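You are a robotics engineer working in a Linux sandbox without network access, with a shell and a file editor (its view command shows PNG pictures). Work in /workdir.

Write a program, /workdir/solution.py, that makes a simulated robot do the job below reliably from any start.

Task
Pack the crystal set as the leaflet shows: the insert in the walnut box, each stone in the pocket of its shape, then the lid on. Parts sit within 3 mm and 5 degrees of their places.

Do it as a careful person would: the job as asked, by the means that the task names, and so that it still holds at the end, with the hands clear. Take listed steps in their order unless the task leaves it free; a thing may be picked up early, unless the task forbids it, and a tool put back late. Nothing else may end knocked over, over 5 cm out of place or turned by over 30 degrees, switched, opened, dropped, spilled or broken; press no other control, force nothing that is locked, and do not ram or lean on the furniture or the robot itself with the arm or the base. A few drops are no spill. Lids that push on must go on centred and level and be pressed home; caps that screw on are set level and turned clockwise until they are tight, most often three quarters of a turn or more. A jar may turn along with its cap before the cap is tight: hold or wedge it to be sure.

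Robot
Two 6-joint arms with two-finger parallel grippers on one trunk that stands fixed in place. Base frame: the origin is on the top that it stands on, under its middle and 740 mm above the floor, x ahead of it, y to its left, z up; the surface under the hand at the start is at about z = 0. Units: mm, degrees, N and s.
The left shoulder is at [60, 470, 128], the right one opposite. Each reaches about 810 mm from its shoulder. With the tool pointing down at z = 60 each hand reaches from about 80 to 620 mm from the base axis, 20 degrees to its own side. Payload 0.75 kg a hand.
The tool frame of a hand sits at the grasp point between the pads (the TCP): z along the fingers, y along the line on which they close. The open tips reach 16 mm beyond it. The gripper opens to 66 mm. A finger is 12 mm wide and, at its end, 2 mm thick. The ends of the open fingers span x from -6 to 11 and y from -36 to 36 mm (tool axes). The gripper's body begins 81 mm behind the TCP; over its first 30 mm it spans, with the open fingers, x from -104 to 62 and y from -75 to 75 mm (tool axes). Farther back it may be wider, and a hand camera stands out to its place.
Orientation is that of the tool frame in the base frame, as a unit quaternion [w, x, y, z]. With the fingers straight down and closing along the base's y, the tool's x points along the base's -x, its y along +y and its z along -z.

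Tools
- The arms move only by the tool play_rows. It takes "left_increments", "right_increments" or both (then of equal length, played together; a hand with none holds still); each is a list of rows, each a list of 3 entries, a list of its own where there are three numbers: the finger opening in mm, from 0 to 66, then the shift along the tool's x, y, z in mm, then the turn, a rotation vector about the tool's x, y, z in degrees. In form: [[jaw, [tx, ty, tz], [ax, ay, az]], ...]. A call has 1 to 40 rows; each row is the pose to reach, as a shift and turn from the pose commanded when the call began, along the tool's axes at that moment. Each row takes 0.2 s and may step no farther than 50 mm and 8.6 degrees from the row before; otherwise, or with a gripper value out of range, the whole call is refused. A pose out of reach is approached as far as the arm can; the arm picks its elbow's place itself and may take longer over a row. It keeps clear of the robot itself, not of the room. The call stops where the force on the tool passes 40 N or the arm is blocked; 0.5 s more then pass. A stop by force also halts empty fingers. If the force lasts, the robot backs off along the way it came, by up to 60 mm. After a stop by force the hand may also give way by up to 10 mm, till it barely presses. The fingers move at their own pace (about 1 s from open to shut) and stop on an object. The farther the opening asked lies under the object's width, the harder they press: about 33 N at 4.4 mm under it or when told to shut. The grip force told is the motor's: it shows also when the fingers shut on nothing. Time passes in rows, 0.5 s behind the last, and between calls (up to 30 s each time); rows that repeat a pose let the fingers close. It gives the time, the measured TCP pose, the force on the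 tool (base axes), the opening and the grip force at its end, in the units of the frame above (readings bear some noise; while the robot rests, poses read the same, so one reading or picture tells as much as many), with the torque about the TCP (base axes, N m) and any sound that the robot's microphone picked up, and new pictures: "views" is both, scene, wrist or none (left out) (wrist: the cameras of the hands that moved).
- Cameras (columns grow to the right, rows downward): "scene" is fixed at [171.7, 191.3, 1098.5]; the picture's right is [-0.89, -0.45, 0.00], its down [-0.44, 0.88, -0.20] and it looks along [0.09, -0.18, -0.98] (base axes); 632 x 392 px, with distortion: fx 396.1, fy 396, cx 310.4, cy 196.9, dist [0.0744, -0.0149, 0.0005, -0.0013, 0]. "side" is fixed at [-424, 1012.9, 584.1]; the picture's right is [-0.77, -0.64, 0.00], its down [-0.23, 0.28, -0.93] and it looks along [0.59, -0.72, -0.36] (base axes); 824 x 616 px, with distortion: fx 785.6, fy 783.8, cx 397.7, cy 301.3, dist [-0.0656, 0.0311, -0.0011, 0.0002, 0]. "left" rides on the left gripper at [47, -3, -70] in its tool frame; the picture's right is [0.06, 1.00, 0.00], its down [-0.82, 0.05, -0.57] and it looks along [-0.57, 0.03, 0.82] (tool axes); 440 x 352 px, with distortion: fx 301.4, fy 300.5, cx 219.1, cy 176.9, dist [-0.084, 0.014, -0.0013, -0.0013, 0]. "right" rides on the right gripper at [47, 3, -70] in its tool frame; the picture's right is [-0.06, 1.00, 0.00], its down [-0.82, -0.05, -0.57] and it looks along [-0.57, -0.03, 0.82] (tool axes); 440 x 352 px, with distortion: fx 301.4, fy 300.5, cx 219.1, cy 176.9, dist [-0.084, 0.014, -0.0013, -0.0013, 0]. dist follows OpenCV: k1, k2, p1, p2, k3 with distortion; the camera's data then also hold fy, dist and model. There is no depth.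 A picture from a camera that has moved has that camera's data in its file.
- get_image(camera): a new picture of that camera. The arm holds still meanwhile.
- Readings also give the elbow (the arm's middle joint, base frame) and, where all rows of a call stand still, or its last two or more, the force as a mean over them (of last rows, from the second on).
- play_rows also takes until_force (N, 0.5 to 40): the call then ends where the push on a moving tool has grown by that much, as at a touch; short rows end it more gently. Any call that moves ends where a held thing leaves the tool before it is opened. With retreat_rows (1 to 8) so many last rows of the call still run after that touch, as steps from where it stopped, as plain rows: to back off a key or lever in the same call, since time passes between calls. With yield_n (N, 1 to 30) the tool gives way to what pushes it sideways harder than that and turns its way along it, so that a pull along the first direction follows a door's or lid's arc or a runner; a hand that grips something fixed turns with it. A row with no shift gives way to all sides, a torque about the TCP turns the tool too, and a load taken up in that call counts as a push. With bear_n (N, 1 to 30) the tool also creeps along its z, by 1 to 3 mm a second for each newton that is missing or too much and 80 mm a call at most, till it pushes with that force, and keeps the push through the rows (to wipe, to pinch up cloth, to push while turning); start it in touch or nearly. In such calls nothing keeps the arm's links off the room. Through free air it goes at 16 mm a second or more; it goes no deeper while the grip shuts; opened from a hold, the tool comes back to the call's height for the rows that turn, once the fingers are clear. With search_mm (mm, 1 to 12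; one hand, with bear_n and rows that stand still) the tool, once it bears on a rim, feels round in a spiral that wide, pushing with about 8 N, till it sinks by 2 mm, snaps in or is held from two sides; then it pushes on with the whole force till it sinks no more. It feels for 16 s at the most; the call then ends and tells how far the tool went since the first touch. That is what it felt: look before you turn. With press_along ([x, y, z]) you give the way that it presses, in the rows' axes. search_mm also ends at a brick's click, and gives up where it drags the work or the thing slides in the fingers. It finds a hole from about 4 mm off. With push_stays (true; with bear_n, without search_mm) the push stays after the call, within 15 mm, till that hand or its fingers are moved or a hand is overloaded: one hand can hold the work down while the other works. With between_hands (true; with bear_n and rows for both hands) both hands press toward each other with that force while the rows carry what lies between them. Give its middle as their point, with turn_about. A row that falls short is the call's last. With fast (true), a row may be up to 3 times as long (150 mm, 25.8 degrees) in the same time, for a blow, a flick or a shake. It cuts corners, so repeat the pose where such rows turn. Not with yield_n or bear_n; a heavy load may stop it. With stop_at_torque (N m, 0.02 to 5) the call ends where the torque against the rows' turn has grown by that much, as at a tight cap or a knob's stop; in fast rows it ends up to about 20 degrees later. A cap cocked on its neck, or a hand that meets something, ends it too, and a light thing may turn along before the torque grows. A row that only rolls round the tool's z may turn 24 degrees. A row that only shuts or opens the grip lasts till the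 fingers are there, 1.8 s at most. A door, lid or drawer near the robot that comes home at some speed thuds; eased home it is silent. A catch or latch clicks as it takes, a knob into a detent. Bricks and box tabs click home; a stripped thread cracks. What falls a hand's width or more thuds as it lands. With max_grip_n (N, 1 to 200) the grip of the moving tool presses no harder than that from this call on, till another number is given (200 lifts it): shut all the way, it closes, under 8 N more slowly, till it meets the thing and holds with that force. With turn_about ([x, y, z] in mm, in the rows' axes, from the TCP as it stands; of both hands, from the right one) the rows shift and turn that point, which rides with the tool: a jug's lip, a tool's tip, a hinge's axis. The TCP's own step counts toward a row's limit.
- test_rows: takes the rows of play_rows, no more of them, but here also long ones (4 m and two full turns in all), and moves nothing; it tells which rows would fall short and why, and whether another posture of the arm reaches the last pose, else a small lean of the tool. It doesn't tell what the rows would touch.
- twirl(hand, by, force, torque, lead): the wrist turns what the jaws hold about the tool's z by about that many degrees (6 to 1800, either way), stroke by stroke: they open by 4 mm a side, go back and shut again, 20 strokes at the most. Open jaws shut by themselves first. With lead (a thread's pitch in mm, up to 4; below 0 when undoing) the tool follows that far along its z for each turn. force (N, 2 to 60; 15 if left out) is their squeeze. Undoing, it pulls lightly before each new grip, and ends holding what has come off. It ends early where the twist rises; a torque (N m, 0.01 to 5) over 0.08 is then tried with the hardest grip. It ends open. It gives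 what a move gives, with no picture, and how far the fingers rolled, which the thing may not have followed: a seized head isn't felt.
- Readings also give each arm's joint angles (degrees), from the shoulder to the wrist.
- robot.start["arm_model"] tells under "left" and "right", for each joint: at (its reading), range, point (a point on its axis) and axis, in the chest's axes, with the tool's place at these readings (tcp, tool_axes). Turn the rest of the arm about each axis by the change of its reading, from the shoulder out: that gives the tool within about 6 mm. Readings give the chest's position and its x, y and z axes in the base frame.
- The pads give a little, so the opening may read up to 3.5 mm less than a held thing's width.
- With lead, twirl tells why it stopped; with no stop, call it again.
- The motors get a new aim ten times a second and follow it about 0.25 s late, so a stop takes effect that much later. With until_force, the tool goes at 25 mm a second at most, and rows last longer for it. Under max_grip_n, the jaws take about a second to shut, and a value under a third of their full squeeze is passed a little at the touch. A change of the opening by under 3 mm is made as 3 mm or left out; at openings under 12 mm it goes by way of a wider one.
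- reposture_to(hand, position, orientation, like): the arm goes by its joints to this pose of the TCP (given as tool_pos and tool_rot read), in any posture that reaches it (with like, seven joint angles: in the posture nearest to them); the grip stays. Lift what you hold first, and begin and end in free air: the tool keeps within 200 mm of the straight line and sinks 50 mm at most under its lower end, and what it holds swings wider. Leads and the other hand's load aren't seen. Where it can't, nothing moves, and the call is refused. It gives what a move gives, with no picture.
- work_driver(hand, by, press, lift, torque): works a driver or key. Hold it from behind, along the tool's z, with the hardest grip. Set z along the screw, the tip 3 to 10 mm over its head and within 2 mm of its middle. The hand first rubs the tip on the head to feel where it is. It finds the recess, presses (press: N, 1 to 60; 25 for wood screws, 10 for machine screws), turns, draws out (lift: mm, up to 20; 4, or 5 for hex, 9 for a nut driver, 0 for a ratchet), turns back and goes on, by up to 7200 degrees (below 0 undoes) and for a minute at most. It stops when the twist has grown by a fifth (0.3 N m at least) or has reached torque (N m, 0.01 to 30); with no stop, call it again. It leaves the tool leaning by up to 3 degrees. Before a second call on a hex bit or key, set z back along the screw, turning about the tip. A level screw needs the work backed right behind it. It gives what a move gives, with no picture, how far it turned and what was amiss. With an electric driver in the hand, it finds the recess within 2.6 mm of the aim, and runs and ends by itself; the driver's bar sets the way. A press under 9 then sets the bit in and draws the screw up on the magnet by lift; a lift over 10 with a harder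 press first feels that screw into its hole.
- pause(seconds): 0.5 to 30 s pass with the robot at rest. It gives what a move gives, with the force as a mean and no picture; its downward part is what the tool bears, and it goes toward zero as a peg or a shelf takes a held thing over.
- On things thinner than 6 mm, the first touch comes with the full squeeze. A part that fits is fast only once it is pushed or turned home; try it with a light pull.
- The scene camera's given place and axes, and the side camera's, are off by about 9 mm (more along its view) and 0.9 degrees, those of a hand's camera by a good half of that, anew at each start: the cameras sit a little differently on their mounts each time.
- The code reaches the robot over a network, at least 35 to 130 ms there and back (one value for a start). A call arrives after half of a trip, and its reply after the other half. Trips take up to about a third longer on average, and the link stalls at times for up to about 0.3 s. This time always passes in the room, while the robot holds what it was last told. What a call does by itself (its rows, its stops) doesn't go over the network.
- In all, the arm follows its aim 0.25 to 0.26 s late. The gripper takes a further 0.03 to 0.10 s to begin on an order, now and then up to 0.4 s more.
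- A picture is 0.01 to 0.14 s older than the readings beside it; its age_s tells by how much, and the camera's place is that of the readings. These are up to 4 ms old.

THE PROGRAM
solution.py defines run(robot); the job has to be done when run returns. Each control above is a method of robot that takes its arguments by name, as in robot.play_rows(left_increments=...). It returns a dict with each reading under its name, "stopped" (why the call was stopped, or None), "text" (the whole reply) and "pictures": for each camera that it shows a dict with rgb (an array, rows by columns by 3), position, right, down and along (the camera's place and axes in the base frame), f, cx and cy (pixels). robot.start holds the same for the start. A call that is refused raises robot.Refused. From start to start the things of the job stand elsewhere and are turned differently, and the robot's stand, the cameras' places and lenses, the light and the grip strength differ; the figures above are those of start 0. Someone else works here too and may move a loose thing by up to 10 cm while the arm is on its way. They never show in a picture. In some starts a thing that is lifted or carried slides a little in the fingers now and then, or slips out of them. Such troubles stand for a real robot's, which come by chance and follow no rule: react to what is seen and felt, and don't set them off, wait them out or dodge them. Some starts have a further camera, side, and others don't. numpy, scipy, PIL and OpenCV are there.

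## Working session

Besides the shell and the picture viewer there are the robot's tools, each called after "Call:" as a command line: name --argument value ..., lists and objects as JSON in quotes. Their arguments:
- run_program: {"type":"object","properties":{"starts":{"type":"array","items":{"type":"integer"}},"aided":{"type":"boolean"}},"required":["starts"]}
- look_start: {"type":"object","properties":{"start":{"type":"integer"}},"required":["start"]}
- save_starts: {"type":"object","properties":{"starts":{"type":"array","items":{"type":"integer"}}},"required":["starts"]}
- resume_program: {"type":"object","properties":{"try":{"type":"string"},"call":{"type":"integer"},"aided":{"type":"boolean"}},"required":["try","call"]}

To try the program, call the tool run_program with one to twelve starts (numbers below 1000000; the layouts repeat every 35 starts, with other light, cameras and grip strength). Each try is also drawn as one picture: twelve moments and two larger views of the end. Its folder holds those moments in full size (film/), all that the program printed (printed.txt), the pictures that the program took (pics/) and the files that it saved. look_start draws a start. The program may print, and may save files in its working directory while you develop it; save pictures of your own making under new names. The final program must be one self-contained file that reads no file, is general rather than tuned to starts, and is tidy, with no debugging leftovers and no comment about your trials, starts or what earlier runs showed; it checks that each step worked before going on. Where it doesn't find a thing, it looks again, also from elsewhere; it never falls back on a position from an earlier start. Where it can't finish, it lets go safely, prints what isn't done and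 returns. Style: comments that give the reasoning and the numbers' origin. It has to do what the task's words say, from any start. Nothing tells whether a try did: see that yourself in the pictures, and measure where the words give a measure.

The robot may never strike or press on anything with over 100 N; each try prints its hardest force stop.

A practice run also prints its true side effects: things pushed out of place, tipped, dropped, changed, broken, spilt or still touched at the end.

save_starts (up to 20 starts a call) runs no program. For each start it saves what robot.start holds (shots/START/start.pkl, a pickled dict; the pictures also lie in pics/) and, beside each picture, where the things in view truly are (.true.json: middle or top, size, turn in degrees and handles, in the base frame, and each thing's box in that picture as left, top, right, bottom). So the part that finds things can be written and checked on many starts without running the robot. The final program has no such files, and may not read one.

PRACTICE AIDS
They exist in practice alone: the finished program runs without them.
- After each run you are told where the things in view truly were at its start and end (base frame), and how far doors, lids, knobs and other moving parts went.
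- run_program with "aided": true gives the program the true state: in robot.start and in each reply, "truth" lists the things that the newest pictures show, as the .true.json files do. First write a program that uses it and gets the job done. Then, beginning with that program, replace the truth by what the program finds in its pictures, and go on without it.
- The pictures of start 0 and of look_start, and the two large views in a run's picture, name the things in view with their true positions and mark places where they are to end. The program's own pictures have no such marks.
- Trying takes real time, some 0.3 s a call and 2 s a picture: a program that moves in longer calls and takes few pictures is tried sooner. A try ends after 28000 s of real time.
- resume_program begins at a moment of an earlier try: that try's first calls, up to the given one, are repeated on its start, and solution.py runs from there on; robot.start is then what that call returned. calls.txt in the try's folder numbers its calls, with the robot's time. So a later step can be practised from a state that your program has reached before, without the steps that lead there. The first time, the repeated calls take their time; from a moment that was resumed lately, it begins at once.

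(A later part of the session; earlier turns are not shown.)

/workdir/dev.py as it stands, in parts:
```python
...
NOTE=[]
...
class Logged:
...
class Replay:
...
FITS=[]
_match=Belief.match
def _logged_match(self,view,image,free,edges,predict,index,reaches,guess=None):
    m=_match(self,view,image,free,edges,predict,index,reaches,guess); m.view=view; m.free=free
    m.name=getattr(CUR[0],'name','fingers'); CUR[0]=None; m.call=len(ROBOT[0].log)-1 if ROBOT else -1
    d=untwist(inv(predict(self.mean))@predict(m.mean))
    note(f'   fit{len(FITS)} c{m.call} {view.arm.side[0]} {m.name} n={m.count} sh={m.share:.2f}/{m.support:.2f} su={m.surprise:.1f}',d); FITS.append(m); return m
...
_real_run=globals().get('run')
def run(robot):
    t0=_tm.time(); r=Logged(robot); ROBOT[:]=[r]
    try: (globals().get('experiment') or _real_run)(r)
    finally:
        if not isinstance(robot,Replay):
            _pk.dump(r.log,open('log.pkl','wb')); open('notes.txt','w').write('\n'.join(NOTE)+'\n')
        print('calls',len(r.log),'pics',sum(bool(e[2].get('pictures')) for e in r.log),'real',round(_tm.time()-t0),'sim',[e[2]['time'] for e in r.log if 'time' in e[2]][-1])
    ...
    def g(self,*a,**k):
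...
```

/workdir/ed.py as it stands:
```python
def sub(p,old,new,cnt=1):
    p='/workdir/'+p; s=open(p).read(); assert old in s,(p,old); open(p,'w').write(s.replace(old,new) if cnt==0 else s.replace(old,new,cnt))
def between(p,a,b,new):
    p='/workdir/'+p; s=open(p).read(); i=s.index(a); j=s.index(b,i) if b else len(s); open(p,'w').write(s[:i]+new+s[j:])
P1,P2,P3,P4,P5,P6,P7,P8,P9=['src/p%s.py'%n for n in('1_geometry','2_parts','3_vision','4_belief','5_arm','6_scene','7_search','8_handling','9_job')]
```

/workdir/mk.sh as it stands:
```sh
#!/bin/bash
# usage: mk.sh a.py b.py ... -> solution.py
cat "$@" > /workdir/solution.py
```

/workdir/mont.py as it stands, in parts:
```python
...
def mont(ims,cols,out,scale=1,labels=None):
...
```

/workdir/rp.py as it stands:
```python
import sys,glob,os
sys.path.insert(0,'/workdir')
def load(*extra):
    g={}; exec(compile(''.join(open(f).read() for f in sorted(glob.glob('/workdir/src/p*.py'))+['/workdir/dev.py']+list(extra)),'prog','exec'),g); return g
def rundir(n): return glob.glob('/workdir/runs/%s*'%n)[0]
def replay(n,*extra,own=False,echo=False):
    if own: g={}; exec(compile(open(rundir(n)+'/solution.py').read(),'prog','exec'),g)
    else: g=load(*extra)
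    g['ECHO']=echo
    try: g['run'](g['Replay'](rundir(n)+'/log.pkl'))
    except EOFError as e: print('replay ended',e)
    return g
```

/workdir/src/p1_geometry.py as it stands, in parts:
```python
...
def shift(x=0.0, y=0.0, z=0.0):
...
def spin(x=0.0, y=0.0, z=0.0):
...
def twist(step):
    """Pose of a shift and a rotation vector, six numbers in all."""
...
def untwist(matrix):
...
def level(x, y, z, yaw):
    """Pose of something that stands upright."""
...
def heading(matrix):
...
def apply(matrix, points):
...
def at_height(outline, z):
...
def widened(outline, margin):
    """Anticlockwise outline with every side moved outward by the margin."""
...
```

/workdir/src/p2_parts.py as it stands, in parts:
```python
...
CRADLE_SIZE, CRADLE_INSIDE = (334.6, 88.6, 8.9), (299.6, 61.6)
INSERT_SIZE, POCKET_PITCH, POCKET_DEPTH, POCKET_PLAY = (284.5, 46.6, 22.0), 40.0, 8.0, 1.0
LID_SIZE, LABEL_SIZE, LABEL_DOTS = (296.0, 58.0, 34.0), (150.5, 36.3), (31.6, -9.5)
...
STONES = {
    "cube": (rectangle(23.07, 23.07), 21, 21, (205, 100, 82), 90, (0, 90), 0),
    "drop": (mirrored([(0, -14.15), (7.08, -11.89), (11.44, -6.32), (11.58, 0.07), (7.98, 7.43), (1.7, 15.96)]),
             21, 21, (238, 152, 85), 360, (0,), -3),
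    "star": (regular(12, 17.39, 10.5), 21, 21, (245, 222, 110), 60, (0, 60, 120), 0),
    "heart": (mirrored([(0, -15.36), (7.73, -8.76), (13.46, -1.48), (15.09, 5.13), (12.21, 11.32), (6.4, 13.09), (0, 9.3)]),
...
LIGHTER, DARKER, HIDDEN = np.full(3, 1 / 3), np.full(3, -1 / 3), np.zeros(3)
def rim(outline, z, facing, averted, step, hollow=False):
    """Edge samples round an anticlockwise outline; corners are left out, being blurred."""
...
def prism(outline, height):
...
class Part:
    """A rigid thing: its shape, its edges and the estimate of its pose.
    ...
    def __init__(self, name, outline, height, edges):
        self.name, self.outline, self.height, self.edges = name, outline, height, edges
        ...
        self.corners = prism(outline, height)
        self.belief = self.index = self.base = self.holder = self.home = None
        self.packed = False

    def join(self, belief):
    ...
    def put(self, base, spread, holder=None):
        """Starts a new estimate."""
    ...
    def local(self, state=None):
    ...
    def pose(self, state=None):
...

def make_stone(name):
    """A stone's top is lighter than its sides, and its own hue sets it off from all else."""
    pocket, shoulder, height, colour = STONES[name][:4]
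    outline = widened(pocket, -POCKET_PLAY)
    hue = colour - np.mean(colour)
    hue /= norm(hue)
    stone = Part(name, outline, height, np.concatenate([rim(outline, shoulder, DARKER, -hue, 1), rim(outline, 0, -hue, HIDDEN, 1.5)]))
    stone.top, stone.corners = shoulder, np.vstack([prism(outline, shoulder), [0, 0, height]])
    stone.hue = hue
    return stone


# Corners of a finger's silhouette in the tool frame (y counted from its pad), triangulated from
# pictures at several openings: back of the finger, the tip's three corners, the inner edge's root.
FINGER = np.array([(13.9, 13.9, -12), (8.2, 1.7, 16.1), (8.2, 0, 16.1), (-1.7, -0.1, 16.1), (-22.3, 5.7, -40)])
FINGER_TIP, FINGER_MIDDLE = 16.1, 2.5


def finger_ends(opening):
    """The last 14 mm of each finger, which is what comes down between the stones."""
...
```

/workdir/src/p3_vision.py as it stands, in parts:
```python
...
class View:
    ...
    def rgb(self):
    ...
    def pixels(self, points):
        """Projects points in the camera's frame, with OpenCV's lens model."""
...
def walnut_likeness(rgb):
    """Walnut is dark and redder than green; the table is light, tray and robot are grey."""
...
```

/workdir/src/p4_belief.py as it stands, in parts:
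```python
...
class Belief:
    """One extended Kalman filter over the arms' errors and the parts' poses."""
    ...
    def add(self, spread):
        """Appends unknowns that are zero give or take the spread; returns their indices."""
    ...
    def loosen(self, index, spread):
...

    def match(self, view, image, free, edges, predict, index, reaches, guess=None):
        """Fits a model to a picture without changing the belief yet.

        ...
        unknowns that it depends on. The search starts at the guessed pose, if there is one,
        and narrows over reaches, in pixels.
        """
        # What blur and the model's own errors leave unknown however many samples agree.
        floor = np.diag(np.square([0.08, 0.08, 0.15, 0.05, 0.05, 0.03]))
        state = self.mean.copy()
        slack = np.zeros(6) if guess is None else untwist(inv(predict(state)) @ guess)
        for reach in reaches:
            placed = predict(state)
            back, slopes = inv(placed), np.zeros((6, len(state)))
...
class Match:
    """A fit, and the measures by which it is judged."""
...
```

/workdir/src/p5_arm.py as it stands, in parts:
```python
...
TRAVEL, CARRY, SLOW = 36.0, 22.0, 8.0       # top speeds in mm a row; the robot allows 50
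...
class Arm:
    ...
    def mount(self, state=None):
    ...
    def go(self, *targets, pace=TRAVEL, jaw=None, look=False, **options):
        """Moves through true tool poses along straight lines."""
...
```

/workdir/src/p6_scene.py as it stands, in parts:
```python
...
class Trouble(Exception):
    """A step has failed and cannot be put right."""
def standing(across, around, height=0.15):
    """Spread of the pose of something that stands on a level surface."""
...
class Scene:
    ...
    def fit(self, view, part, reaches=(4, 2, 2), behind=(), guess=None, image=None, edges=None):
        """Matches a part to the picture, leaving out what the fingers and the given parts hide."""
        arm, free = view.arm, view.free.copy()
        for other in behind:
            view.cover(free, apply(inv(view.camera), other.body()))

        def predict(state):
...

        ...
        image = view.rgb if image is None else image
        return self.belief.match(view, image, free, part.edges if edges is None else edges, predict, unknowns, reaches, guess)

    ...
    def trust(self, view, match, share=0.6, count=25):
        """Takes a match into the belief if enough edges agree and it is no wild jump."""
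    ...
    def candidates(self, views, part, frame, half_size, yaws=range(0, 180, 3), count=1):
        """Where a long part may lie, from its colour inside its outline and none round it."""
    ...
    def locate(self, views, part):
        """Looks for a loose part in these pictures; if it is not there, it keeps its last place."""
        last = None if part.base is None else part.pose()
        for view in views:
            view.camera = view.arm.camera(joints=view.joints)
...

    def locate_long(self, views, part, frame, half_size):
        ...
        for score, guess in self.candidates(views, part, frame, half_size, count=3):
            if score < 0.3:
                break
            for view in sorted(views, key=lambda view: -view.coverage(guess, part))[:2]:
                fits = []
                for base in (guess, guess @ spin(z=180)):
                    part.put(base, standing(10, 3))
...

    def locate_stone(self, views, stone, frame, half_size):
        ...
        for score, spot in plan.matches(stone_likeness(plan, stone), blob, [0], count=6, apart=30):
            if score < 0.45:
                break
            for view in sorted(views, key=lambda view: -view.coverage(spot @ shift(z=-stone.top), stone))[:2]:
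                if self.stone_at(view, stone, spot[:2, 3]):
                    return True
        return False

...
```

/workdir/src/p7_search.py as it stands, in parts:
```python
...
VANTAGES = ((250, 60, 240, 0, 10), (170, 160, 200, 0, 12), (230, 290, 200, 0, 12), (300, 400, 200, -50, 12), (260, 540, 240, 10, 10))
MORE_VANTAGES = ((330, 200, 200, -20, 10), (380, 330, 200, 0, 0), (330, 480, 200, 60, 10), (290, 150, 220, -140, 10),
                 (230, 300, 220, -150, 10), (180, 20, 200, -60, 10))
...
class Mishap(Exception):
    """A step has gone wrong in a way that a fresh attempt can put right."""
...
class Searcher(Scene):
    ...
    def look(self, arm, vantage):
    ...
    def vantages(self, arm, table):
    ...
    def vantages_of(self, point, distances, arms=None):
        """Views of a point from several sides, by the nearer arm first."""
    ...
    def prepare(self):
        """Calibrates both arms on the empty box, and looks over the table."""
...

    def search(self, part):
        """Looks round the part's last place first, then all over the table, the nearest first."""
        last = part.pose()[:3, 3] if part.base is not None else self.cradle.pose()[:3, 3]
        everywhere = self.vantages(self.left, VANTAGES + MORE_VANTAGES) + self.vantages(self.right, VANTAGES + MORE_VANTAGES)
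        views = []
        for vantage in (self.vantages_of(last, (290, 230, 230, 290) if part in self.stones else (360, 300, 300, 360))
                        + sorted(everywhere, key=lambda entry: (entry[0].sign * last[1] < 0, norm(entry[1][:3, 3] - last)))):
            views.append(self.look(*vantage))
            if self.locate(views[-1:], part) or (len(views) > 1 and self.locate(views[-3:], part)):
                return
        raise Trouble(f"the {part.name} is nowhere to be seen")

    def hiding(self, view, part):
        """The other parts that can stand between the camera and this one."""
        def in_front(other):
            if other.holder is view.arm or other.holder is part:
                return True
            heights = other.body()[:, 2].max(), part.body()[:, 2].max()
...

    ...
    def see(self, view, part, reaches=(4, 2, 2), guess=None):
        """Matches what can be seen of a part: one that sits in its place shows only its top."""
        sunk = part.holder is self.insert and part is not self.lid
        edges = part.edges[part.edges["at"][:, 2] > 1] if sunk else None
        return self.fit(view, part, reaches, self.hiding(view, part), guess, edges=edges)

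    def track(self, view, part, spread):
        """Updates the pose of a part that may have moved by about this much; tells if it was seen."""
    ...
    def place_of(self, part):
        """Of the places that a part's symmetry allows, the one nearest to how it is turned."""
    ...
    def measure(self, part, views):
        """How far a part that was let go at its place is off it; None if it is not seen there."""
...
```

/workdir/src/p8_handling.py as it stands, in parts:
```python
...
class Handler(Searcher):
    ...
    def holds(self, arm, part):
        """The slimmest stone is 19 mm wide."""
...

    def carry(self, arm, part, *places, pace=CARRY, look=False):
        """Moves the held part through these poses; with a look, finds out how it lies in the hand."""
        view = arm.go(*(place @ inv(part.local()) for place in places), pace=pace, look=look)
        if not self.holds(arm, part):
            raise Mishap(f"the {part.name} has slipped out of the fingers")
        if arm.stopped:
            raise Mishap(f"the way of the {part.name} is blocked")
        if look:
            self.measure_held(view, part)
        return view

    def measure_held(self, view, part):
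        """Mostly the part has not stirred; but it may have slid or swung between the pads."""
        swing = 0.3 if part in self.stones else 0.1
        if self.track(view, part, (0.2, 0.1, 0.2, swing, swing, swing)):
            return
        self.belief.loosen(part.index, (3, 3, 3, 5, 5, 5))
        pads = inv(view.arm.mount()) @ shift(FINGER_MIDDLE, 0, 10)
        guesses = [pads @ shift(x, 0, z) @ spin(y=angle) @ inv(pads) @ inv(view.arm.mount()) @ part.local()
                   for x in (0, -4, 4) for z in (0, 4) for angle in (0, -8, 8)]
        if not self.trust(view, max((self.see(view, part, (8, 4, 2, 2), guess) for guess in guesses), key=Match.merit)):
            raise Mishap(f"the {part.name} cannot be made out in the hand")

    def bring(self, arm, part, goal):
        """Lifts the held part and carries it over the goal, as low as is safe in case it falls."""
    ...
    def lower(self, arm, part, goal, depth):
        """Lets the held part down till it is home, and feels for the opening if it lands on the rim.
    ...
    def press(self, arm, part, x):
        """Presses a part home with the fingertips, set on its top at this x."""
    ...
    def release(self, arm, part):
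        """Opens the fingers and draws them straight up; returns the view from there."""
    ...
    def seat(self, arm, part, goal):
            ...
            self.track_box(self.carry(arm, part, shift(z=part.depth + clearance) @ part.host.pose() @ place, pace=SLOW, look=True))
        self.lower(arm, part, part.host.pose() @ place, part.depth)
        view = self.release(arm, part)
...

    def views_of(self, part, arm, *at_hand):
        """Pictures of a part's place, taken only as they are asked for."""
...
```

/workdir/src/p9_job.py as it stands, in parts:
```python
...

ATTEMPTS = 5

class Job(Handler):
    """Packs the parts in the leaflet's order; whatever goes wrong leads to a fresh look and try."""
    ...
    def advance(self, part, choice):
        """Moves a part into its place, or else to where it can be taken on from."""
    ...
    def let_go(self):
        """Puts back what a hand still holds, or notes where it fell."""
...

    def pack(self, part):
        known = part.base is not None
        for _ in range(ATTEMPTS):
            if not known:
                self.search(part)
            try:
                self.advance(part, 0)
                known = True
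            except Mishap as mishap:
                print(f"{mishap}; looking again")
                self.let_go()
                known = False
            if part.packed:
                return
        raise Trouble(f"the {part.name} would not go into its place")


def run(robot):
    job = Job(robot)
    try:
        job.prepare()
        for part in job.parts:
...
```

```bash
cd /workdir && cat > tmp/bev2.py <<'E'
import sys; sys.path.insert(0,'/workdir')
from rp import *
import numpy as np, cv2, pickle, io, contextlib
with contextlib.redirect_stdout(io.StringIO()): g=replay('013',own=True)
globals().update({k:v for k,v in g.items() if not k.startswith('__')})
held=dict(cube=(136,139,-3.45),drop=(170,174,-2.25),star=(196,200,-2.96),heart=(221,224,-3.21),oval=(244,247,-2.76),diamond=(267,270,-3.47),amethyst=(292,295,1.65-2.3))
for inset,dz,binset,bz in ((0,0,0,0),(.1,.25,.1,.25),(.1,.25,.1,.6),(.15,.3,.15,.3)):
  print('--',inset,dz,binset,bz)
  for name,(a,b,zend) in held.items():
    st=make_stone(name); hue=st.hue
    E=np.concatenate([rim(widened(st.outline,-inset),st.top-dz,HIDDEN,-hue,1),rim(widened(st.outline,-binset),bz,-hue,HIDDEN,1)])
    last=[m for m in FITS if m.name==name and m.call==b][-1]; out=[]
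    for c in range(a,b+1):
        ms=[m for m in FITS if m.name==name and m.call==c]
        if not ms: continue
        m=ms[-1]; B=Belief(); idx=B.add(np.array([3,3,3,.3,.3,3.]))
        r=_m=g['_match'](B,m.view,m.view.rgb,np.ones_like(m.free),E,lambda s:last.placed@twist(s[idx]),idx,(4,2,2))
        d=untwist(inv(last.placed)@r.placed); out.append(np.r_[d[[0,1,2,5]],r.share])
    out=np.array(out); print(name,'dx,dy,dz,yaw,share',out.mean(0),'sd',out.std(0)[:3],'end height',round(zend+1+out.mean(0)[2],2))
E
python tmp/bev2.py
```

```text
-- 0 0 0 0
cube dx,dy,dz,yaw,share [ 0.02 -0.03 -0.05  0.08  0.97] sd [0.07 0.2  0.44] end height -2.5
drop dx,dy,dz,yaw,share [ 0.04 -0.04 -0.03 -0.02  0.96] sd [0.02 0.18 0.37] end height -1.28
star dx,dy,dz,yaw,share [ 0.02  0.03 -0.08 -0.01  0.92] sd [0.11 0.07 0.23] end height -2.04
heart dx,dy,dz,yaw,share [ 0.01 -0.08 -0.03  0.15  0.99] sd [0.   0.11 0.26] end height -2.24
oval dx,dy,dz,yaw,share [ 0.01  0.08 -0.1  -0.04  0.98] sd [0.03 0.06 0.09] end height -1.86
diamond dx,dy,dz,yaw,share [-0.21  0.07  0.4  -0.42  0.98] sd [0.03 0.04 0.14] end height -2.07
amethyst dx,dy,dz,yaw,share [ 0.02  0.   -0.04 -0.1   0.98] sd [0.08 0.02 0.17] end height 0.31
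-- 0.1 0.25 0.1 0.25
cube dx,dy,dz,yaw,share [-0.08  0.55  1.19  0.09  0.97] sd [0.07 0.21 0.46] end height -1.26
drop dx,dy,dz,yaw,share [ 0.16 -0.65  1.15  0.02  0.97] sd [0.01 0.15 0.31] end height -0.1
star dx,dy,dz,yaw,share [-0.66 -0.37  1.34 -0.02  0.93] sd [0.11 0.07 0.23] end height -0.62
heart dx,dy,dz,yaw,share [-0.01  0.64  1.18  0.16  0.99] sd [0.01 0.13 0.27] end height -1.03
oval dx,dy,dz,yaw,share [-0.   -0.46  0.92 -0.06  0.98] sd [0.04 0.05 0.08] end height -0.84
diamond dx,dy,dz,yaw,share [-0.65  0.64  1.63 -0.29  0.99] sd [0.03 0.05 0.14] end height -0.84
amethyst dx,dy,dz,yaw,share [-0.73  0.01  1.25 -0.09  0.97] sd [0.09 0.02 0.18] end height 1.6
-- 0.1 0.25 0.1 0.6
cube dx,dy,dz,yaw,share [-0.11  0.73  1.41  0.13  0.97] sd [0.06 0.2  0.44] end height -1.04
drop dx,dy,dz,yaw,share [ 0.2  -0.85  1.37  0.08  0.97] sd [0.01 0.16 0.32] end height 0.12
star dx,dy,dz,yaw,share [-0.9  -0.51  1.69 -0.06  0.93] sd [0.1  0.06 0.2 ] end height -0.27
heart dx,dy,dz,yaw,share [-0.02  0.92  1.49  0.2   0.98] sd [0.01 0.15 0.29] end height -0.72
oval dx,dy,dz,yaw,share [-0.   -0.62  1.09 -0.07  0.98] sd [0.03 0.05 0.07] end height -0.67
diamond dx,dy,dz,yaw,share [-0.8   0.83  1.91 -0.13  1.  ] sd [0.03 0.05 0.14] end height -0.56
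amethyst dx,dy,dz,yaw,share [-1.02  0.02  1.6  -0.07  0.92] sd [0.1  0.01 0.19] end height 1.95
-- 0.15 0.3 0.15 0.3
cube dx,dy,dz,yaw,share [-0.12  0.76  1.63  0.09  0.97] sd [0.07 0.21 0.47] end height -0.82
drop dx,dy,dz,yaw,share [ 0.21 -0.89  1.59  0.06  0.97] sd [0.01 0.15 0.31] end height 0.34
star dx,dy,dz,yaw,share [-0.9  -0.51  1.84 -0.01  0.93] sd [0.11 0.07 0.24] end height -0.12
heart dx,dy,dz,yaw,share [-0.01  0.9   1.61  0.18  0.98] sd [0.01 0.14 0.28] end height -0.6
oval dx,dy,dz,yaw,share [-0.01 -0.64  1.25 -0.08  0.98] sd [0.03 0.08 0.1 ] end height -0.51
diamond dx,dy,dz,yaw,share [-0.81  0.84  2.08 -0.29  0.99] sd [0.04 0.05 0.15] end height -0.39
amethyst dx,dy,dz,yaw,share [-0.99  0.01  1.69 -0.08  0.97] sd [0.08 0.01 0.17] end height 2.04
```

```bash
cd /workdir
python - <<'E'
from ed import *
sub(P2,"40.0, 8.0, 1.0","40.0, 9.0, 1.0")
between(P2,"def make_stone(name):","# Corners of a finger's",'''def make_stone(name):
    """A stone's own hue sets its silhouette off from all else; in the open its top is lighter than its sides."""
    pocket, shoulder, height, colour = STONES[name][:4]
    outline = widened(pocket, -POCKET_PLAY)
    hue = colour - np.mean(colour)
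    hue /= norm(hue)
    bevel = 0.3 * (shoulder == height)                      # only the pointed stone has sharp edges
    back = rim(widened(outline, -bevel / 2), shoulder - bevel, HIDDEN, -hue, 1)
    front = rim(widened(outline, -bevel * 1.5), shoulder - bevel, DARKER, HIDDEN, 1)
    foot = rim(widened(outline, -bevel / 2), bevel, -hue, HIDDEN, 1.2)
    stone = Part(name, outline, height, np.concatenate([back, front, foot]))
    stone.top, stone.corners = shoulder, np.vstack([prism(outline, shoulder), [0, 0, height]])
    stone.hue, stone.silhouette, stone.crown = hue, np.concatenate([back, foot]), np.concatenate([back, front])
    # A tenth of a millimetre of blur on an outline this small passes for 1 % of its distance.
    stone.depth_error = 0.01
    return stone


''')
sub(P2,'''        self.packed = False
''','''        self.packed, self.depth_error = False, 0.0
''')
sub(P4,"reaches, guess=None):","reaches, guess=None, depth_error=0.0):")
sub(P4,'''        state = self.mean.copy()
        slack''','''        state = self.mean.copy()
        sight = depth_error * inv(predict(state))[:3, 3]
        floor[:3, :3] += np.outer(sight, sight)
        slack''')
sub(P4,'''        and narrows over reaches, in pixels.
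''','''        and narrows over reaches, in pixels. depth_error is the share of the distance that the
        model's apparent size leaves in doubt.
''')
sub(P6,'''        arm, free = view.arm, view.free.copy()
''','''        arm, free = view.arm, view.free.copy()
        if part.holder is arm and part in self.stones:
            free[:] = 1                                     # the camera looks in between the pads
''')
sub(P6,"edges, predict, unknowns, reaches, guess)","edges, predict, unknowns, reaches, guess, part.depth_error)")
sub(P7,'''        """Matches what can be seen of a part: one that sits in its place shows only its top."""
        sunk = part.holder is self.insert and part is not self.lid
        edges = part.edges[part.edges["at"][:, 2] > 1] if sunk else None
''','''        """Matches what can be seen of a part from near by.

        A stone in a pocket shows only its top, and in the hand's shade its top may look as dark as its sides.
        """
        edges = None if part not in self.stones else part.crown if part.holder is self.insert else part.silhouette
''')
sub('dev.py',"reaches,guess=None):\n    m=_match(self,view,image,free,edges,predict,index,reaches,guess)","reaches,*a):\n    m=_match(self,view,image,free,edges,predict,index,reaches,*a)")
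E
cat > tmp/lid.py <<'E'
import sys; sys.path.insert(0,'/workdir')
from rp import *
from mont import *
g=load(); globals().update({k:v for k,v in g.items() if not k.startswith('__')})
r=Logged(Replay(rundir('013')+'/log.pkl')); ROBOT[:]=[r]
job=Job(r); job.prepare()
print([n for n in NOTE if ' lid' in n])
V=job.views
print([(round(s,2),p[:2,3],round(heading(p))) for s,p in job.candidates(V,job.lid,shift(400,200),(300,400),count=3)])
mont([np.clip(v.rgb[:,:,::-1],0,255).astype(np.uint8) for v in V[-3:]]+[(255*np.dstack([walnut_likeness(v.rgb)]*3)).astype(np.uint8) for v in V[-3:]],3,'tmp/a.png')
E
python tmp/lid.py
```

```text
['   fit243 c30 r lid n=142 sh=0.36/0.16 su=0.6 [ 3.87 -0.99 -0.14 -0.01  0.03  0.73]', '   fit244 c30 r lid n=91 sh=0.25/0.16 su=0.8 [ 4.11  2.36  0.01 -0.02 -0.01  2.05]', '   fit245 c30 r lid n=143 sh=0.37/0.16 su=0.6 [-3.88  1.   -0.14  0.01 -0.03  0.72]', '   fit246 c30 r lid n=90 sh=0.24/0.16 su=0.8 [-4.11 -2.36  0.02  0.02  0.    2.05]', '   fit247 c30 l lid n=148 sh=0.38/0.18 su=0.5 [-3.55 -0.83 -0.14 -0.    0.01  0.55]', '   fit248 c30 l lid n=156 sh=0.40/0.23 su=0.5 [-3.53 -0.87 -0.15 -0.    0.01  0.57]', '   fit249 c30 l lid n=150 sh=0.38/0.20 su=0.5 [ 3.54  0.83 -0.14 -0.   -0.02  0.55]', '   fit250 c30 l lid n=159 sh=0.40/0.23 su=0.5 [ 3.54  0.87 -0.15  0.   -0.01  0.57]', '   fit251 c30 l lid n=223 sh=0.72/0.38 su=0.8 [ 2.76 -4.52  0.3   0.02 -0.06 -0.74]', '   fit252 c30 l lid n=216 sh=0.72/0.25 su=1.0 [ 6.41 -4.56  0.31  0.03 -0.06 -0.73]', '   fit253 c30 l lid n=224 sh=0.73/0.38 su=0.8 [-2.76  4.52  0.29 -0.02  0.05 -0.73]', '   fit254 c30 l lid n=216 sh=0.72/0.25 su=1.0 [-6.42  4.56  0.31 -0.03  0.06 -0.73]', '   fit255 c30 l lid n=169 sh=0.76/0.21 su=0.7 [ 3.32 -4.85  0.02 -0.01 -0.02 -1.08]', '   fit256 c30 l lid n=171 sh=0.79/0.27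 su=0.9 [ 6.99 -4.9   0.03 -0.01 -0.02 -1.07]', '   fit257 c30 l lid n=169 sh=0.76/0.21 su=0.7 [-3.32  4.86  0.01  0.01  0.02 -1.08]', '   fit258 c30 l lid n=171 sh=0.79/0.27 su=0.9 [-6.99  4.9   0.02  0.01  0.02 -1.07]', '   fit259 c30 l lid n=85 sh=0.20/0.15 su=0.4 [-4.14 -0.29 -0.02 -0.01  0.01  0.44]', '   fit260 c30 l lid n=82 sh=0.20/0.17 su=0.5 [-4.49 -0.27 -0.   -0.    0.01  0.61]', '   fit261 c30 l lid n=83 sh=0.20/0.14 su=0.4 [ 4.13  0.27 -0.02  0.   -0.01  0.43]', '   fit262 c30 l lid n=80 sh=0.19/0.16 su=0.5 [ 4.52  0.29 -0.    0.   -0.01  0.58]', '   fit263 c30 l lid n=63 sh=0.20/0.18 su=0.3 [ 2.12  1.32 -0.02 -0.   -0.   -0.21]', '   fit264 c30 l lid n=51 sh=0.16/0.13 su=0.8 [ 7.78 -1.7   0.    0.   -0.    0.07]', '   fit265 c30 l lid n=63 sh=0.20/0.18 su=0.3 [-2.16 -1.32 -0.03  0.    0.   -0.22]', '   fit266 c30 l lid n=50 sh=0.16/0.13 su=0.8 [-7.8   1.7   0.   -0.    0.01  0.07]', '#30-30 locate lid False None None']
[(np.float32(0.58), array([271.,   7.]), 90), (np.float32(0.49), array([523., 388.]), 33), (np.float32(0.38), array([331., 223.]), 54)]
```

View /workdir/tmp/a.png

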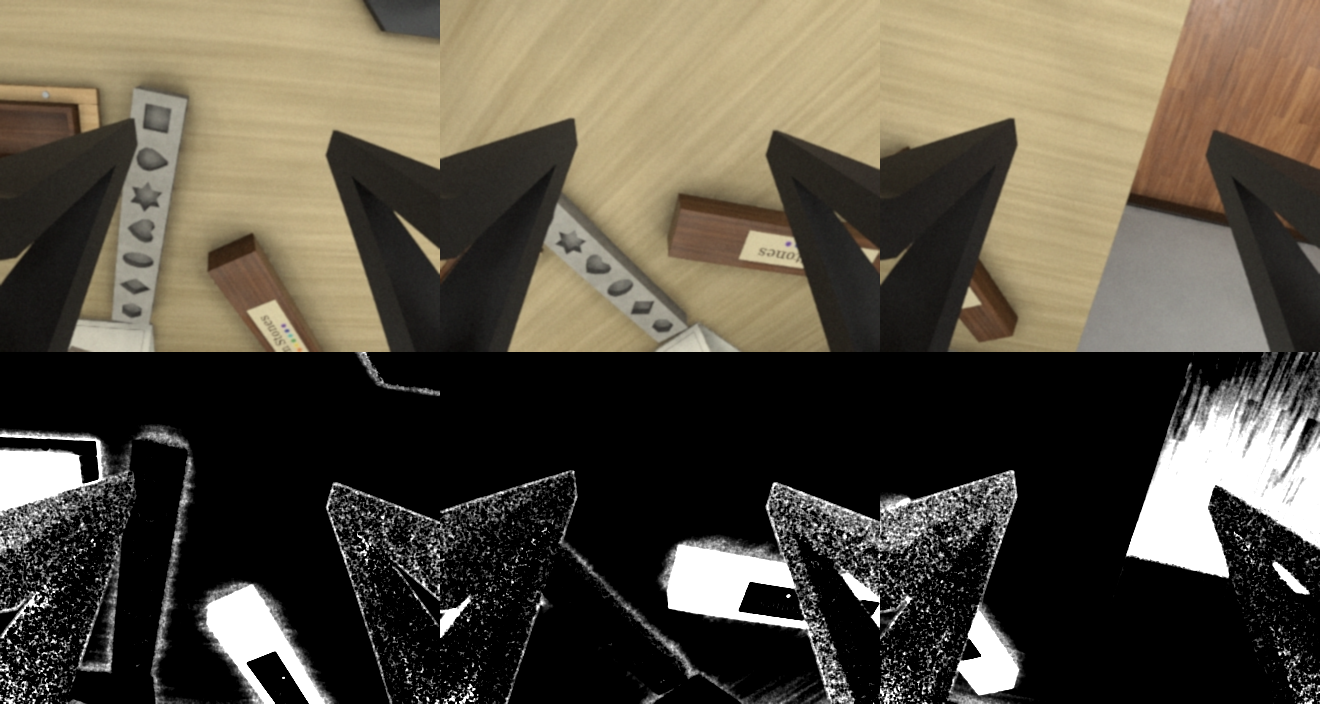

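```bash
cd /workdir && python - <<'E'
from ed import *
sub(P2,"self.holder = self.home = None","self.holder = self.home = self.glimpse = None")
sub(P6,'''        """Looks for a loose part in these pictures; if it is not there, it keeps its last place."""
        last = None if part.base is None else part.pose()
''','''        """Looks for a loose part in these pictures.

        If it is not made out, it keeps its last place, and the likeliest other one is noted as a glimpse.
        """
        last, part.glimpse = None if part.base is None else part.pose(), None
''')
sub(P6,'''            if score < 0.3:
                break
''','''            if score < 0.3:
                break
            if part.glimpse is None and norm((guess - self.box.pose())[:2, 3]) > 30:
                part.glimpse = guess[:3, 3]
''')
sub(P6,'''            if score < 0.45:
                break
''','''            if score < 0.45:
                break
            if part.glimpse is None:
                part.glimpse = spot[:3, 3]
''')
between(P7,"    def search(self, part):","    def hiding(self",'''    def search(self, part):
        """Looks round the part's last place first, then all over the table; a glimpse is followed up."""
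        last = part.pose()[:3, 3] if part.base is not None else self.cradle.pose()[:3, 3] if part.glimpse is None else part.glimpse
        distances = (290, 230, 230, 290) if part in self.stones else (360, 300, 300, 360)
        everywhere = self.vantages(self.left, VANTAGES + MORE_VANTAGES) + self.vantages(self.right, VANTAGES + MORE_VANTAGES)
        everywhere.sort(key=lambda entry: (entry[0].sign * last[1] < 0, norm(entry[1][:3, 3] - last)))
        queue, followed, views = self.vantages_of(last, distances) + everywhere, [last], []
        while queue:
            views.append(self.look(*queue.pop(0)))
            if self.locate(views[-1:], part) or (len(views) > 1 and self.locate(views[-3:], part)):
                return
            if part.glimpse is not None and all(norm(part.glimpse - spot) > 50 for spot in followed):
                followed.append(part.glimpse)
                queue[:0] = self.vantages_of(part.glimpse, distances)[:3]
        raise Trouble(f"the {part.name} is nowhere to be seen")

''')
between(P8,"    def carry(self","    def measure_held",'''    def carry(self, arm, part, *places, pace=CARRY, look=False):
        """Moves the held part through these poses; with a look, finds out how it lies in the hand."""
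        view = arm.go(*(place @ inv(part.local()) for place in places), pace=pace, look=look)
        if not self.holds(arm, part):
            raise Mishap(f"the {part.name} has slipped out of the fingers")
        if arm.stopped:
            raise Mishap(f"the way of the {part.name} is blocked")
        if look:
            part.in_sight = self.measure_held(view, part)
        return view

''')
between(P8,"        if self.track(view, part, (0.2, 0.1","    def bring(self",'''        if self.track(view, part, (0.2, 0.1, 0.2, swing, swing, swing)):
            return True
        self.belief.loosen(part.index, (3, 3, 3, 5, 5, 5))
        pads = inv(view.arm.mount()) @ shift(FINGER_MIDDLE, 0, 10)
        guesses = [pads @ shift(x, 0, z) @ spin(y=angle) @ inv(pads) @ inv(view.arm.mount()) @ part.local()
                   for x in (0, -4, 4) for z in (0, 4) for angle in (0, -8, 8)]
        return self.trust(view, max((self.see(view, part, (8, 4, 2, 2), guess) for guess in guesses), key=Match.merit))

''')
sub(P2,"self.packed, self.depth_error = False, 0.0","self.packed, self.in_sight, self.depth_error = False, False, 0.0")
between(P8,"        self.lower(arm, part, part.host.pose() @ place, part.depth)","    def views_of",'''        if not part.in_sight:
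            raise Mishap(f"the {part.name} cannot be made out in the hand")
        self.lower(arm, part, part.host.pose() @ place, part.depth)
        if not self.settle(arm, part, self.release(arm, part)):
            raise Mishap(f"the {part.name} is not seen to sit in its place")

    def settle(self, arm, part, *views):
        """Tells whether a part is seen in its place; if it has entered but sticks, presses it home."""
        for presses in range(6):
            off = self.measure(part, self.views_of(part, arm, *views))
            if off is None:
                break
            lifts = apply(off, at_height(part.outline, 0))[:, 2]
            if lifts.max() > part.depth - 1.5 or norm(off[:2, 3]) > 4:
                break
            if lifts.max() < 1.2 or (presses > 1 and lifts.max() < 2.2):
                part.put(self.place_of(part) @ level(*off[:2, 3], 0, heading(off)), standing(0.3, np.degrees(0.6 / part.outline.max())), part.host)
                part.packed = True
                return True
            # The webs between the pockets lie 20, 60 and 100 mm from the middle.
            x = 0 if part in self.stones else np.sign(off[2, 0]) * (100 if abs(off[2, 0]) * part.outline.max() > 2 else 20)
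            views = [self.press(arm, part, x)]
        part.put(part.pose(), np.full(6, 2.0))
        return False

''')
sub(P9,"ATTEMPTS = 5","ATTEMPTS = 8")
between(P9,"    def pack(self","def run(robot)",'''    def pack(self, part):
        lost = part.base is None
        for _ in range(ATTEMPTS):
            try:
                if lost:
                    over_place = part.base is not None and norm((part.pose() - part.host.pose() @ part.place)[:2, 3]) < 8
                    if over_place and self.settle(self.busy[0], part):
                        return
                    self.search(part)
                self.advance(part, 0)
                lost = False
            except Mishap as mishap:
                print(f"{mishap}; looking again")
                self.let_go()
                lost = True
            if part.packed:
                return
        raise Trouble(f"the {part.name} would not go into its place")


''')
E
cat > sm.py <<'E'
"""sm.py RUNPREFIX... : one line per run with the final true offsets (aided runs) and what was printed"""
import sys,glob,pickle,re,numpy as np
for d in sorted(set(sum([glob.glob('/workdir/runs/%s*'%a) for a in sys.argv[1:]],[]))):
    print(d.split('/')[-1], '|'.join(l.strip().replace('; looking again','').replace('the ','') for l in open(d+'/printed.txt'))[:600])
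E
./mk.sh src/p*.py dev.py; python -c "
from rp import *
g=replay('013')" | tail -3
```

```text
calls 31 pics 27 real 5 sim 84.2Traceback (most recent call last):
  File "<string>", line 3, in <module>
    g=replay('013')
  File "/workdir/rp.py", line 10, in replay
    try: g['run'](g['Replay'](rundir(n)+'/log.pkl'))
         ~~~~~~~~^^^^^^^^^^^^^^^^^^^^^^^^^^^^^^^^^^^
  File "prog", line 1525, in run
  File "prog", line 1468, in run
  File "prog", line 1049, in prepare
  File "prog", line 1539, in g
  File "prog", line 911, in locate
  File "prog", line 944, in locate_stone
NameError: name 'part' is not defined. Did you mean: 'Part'?
```

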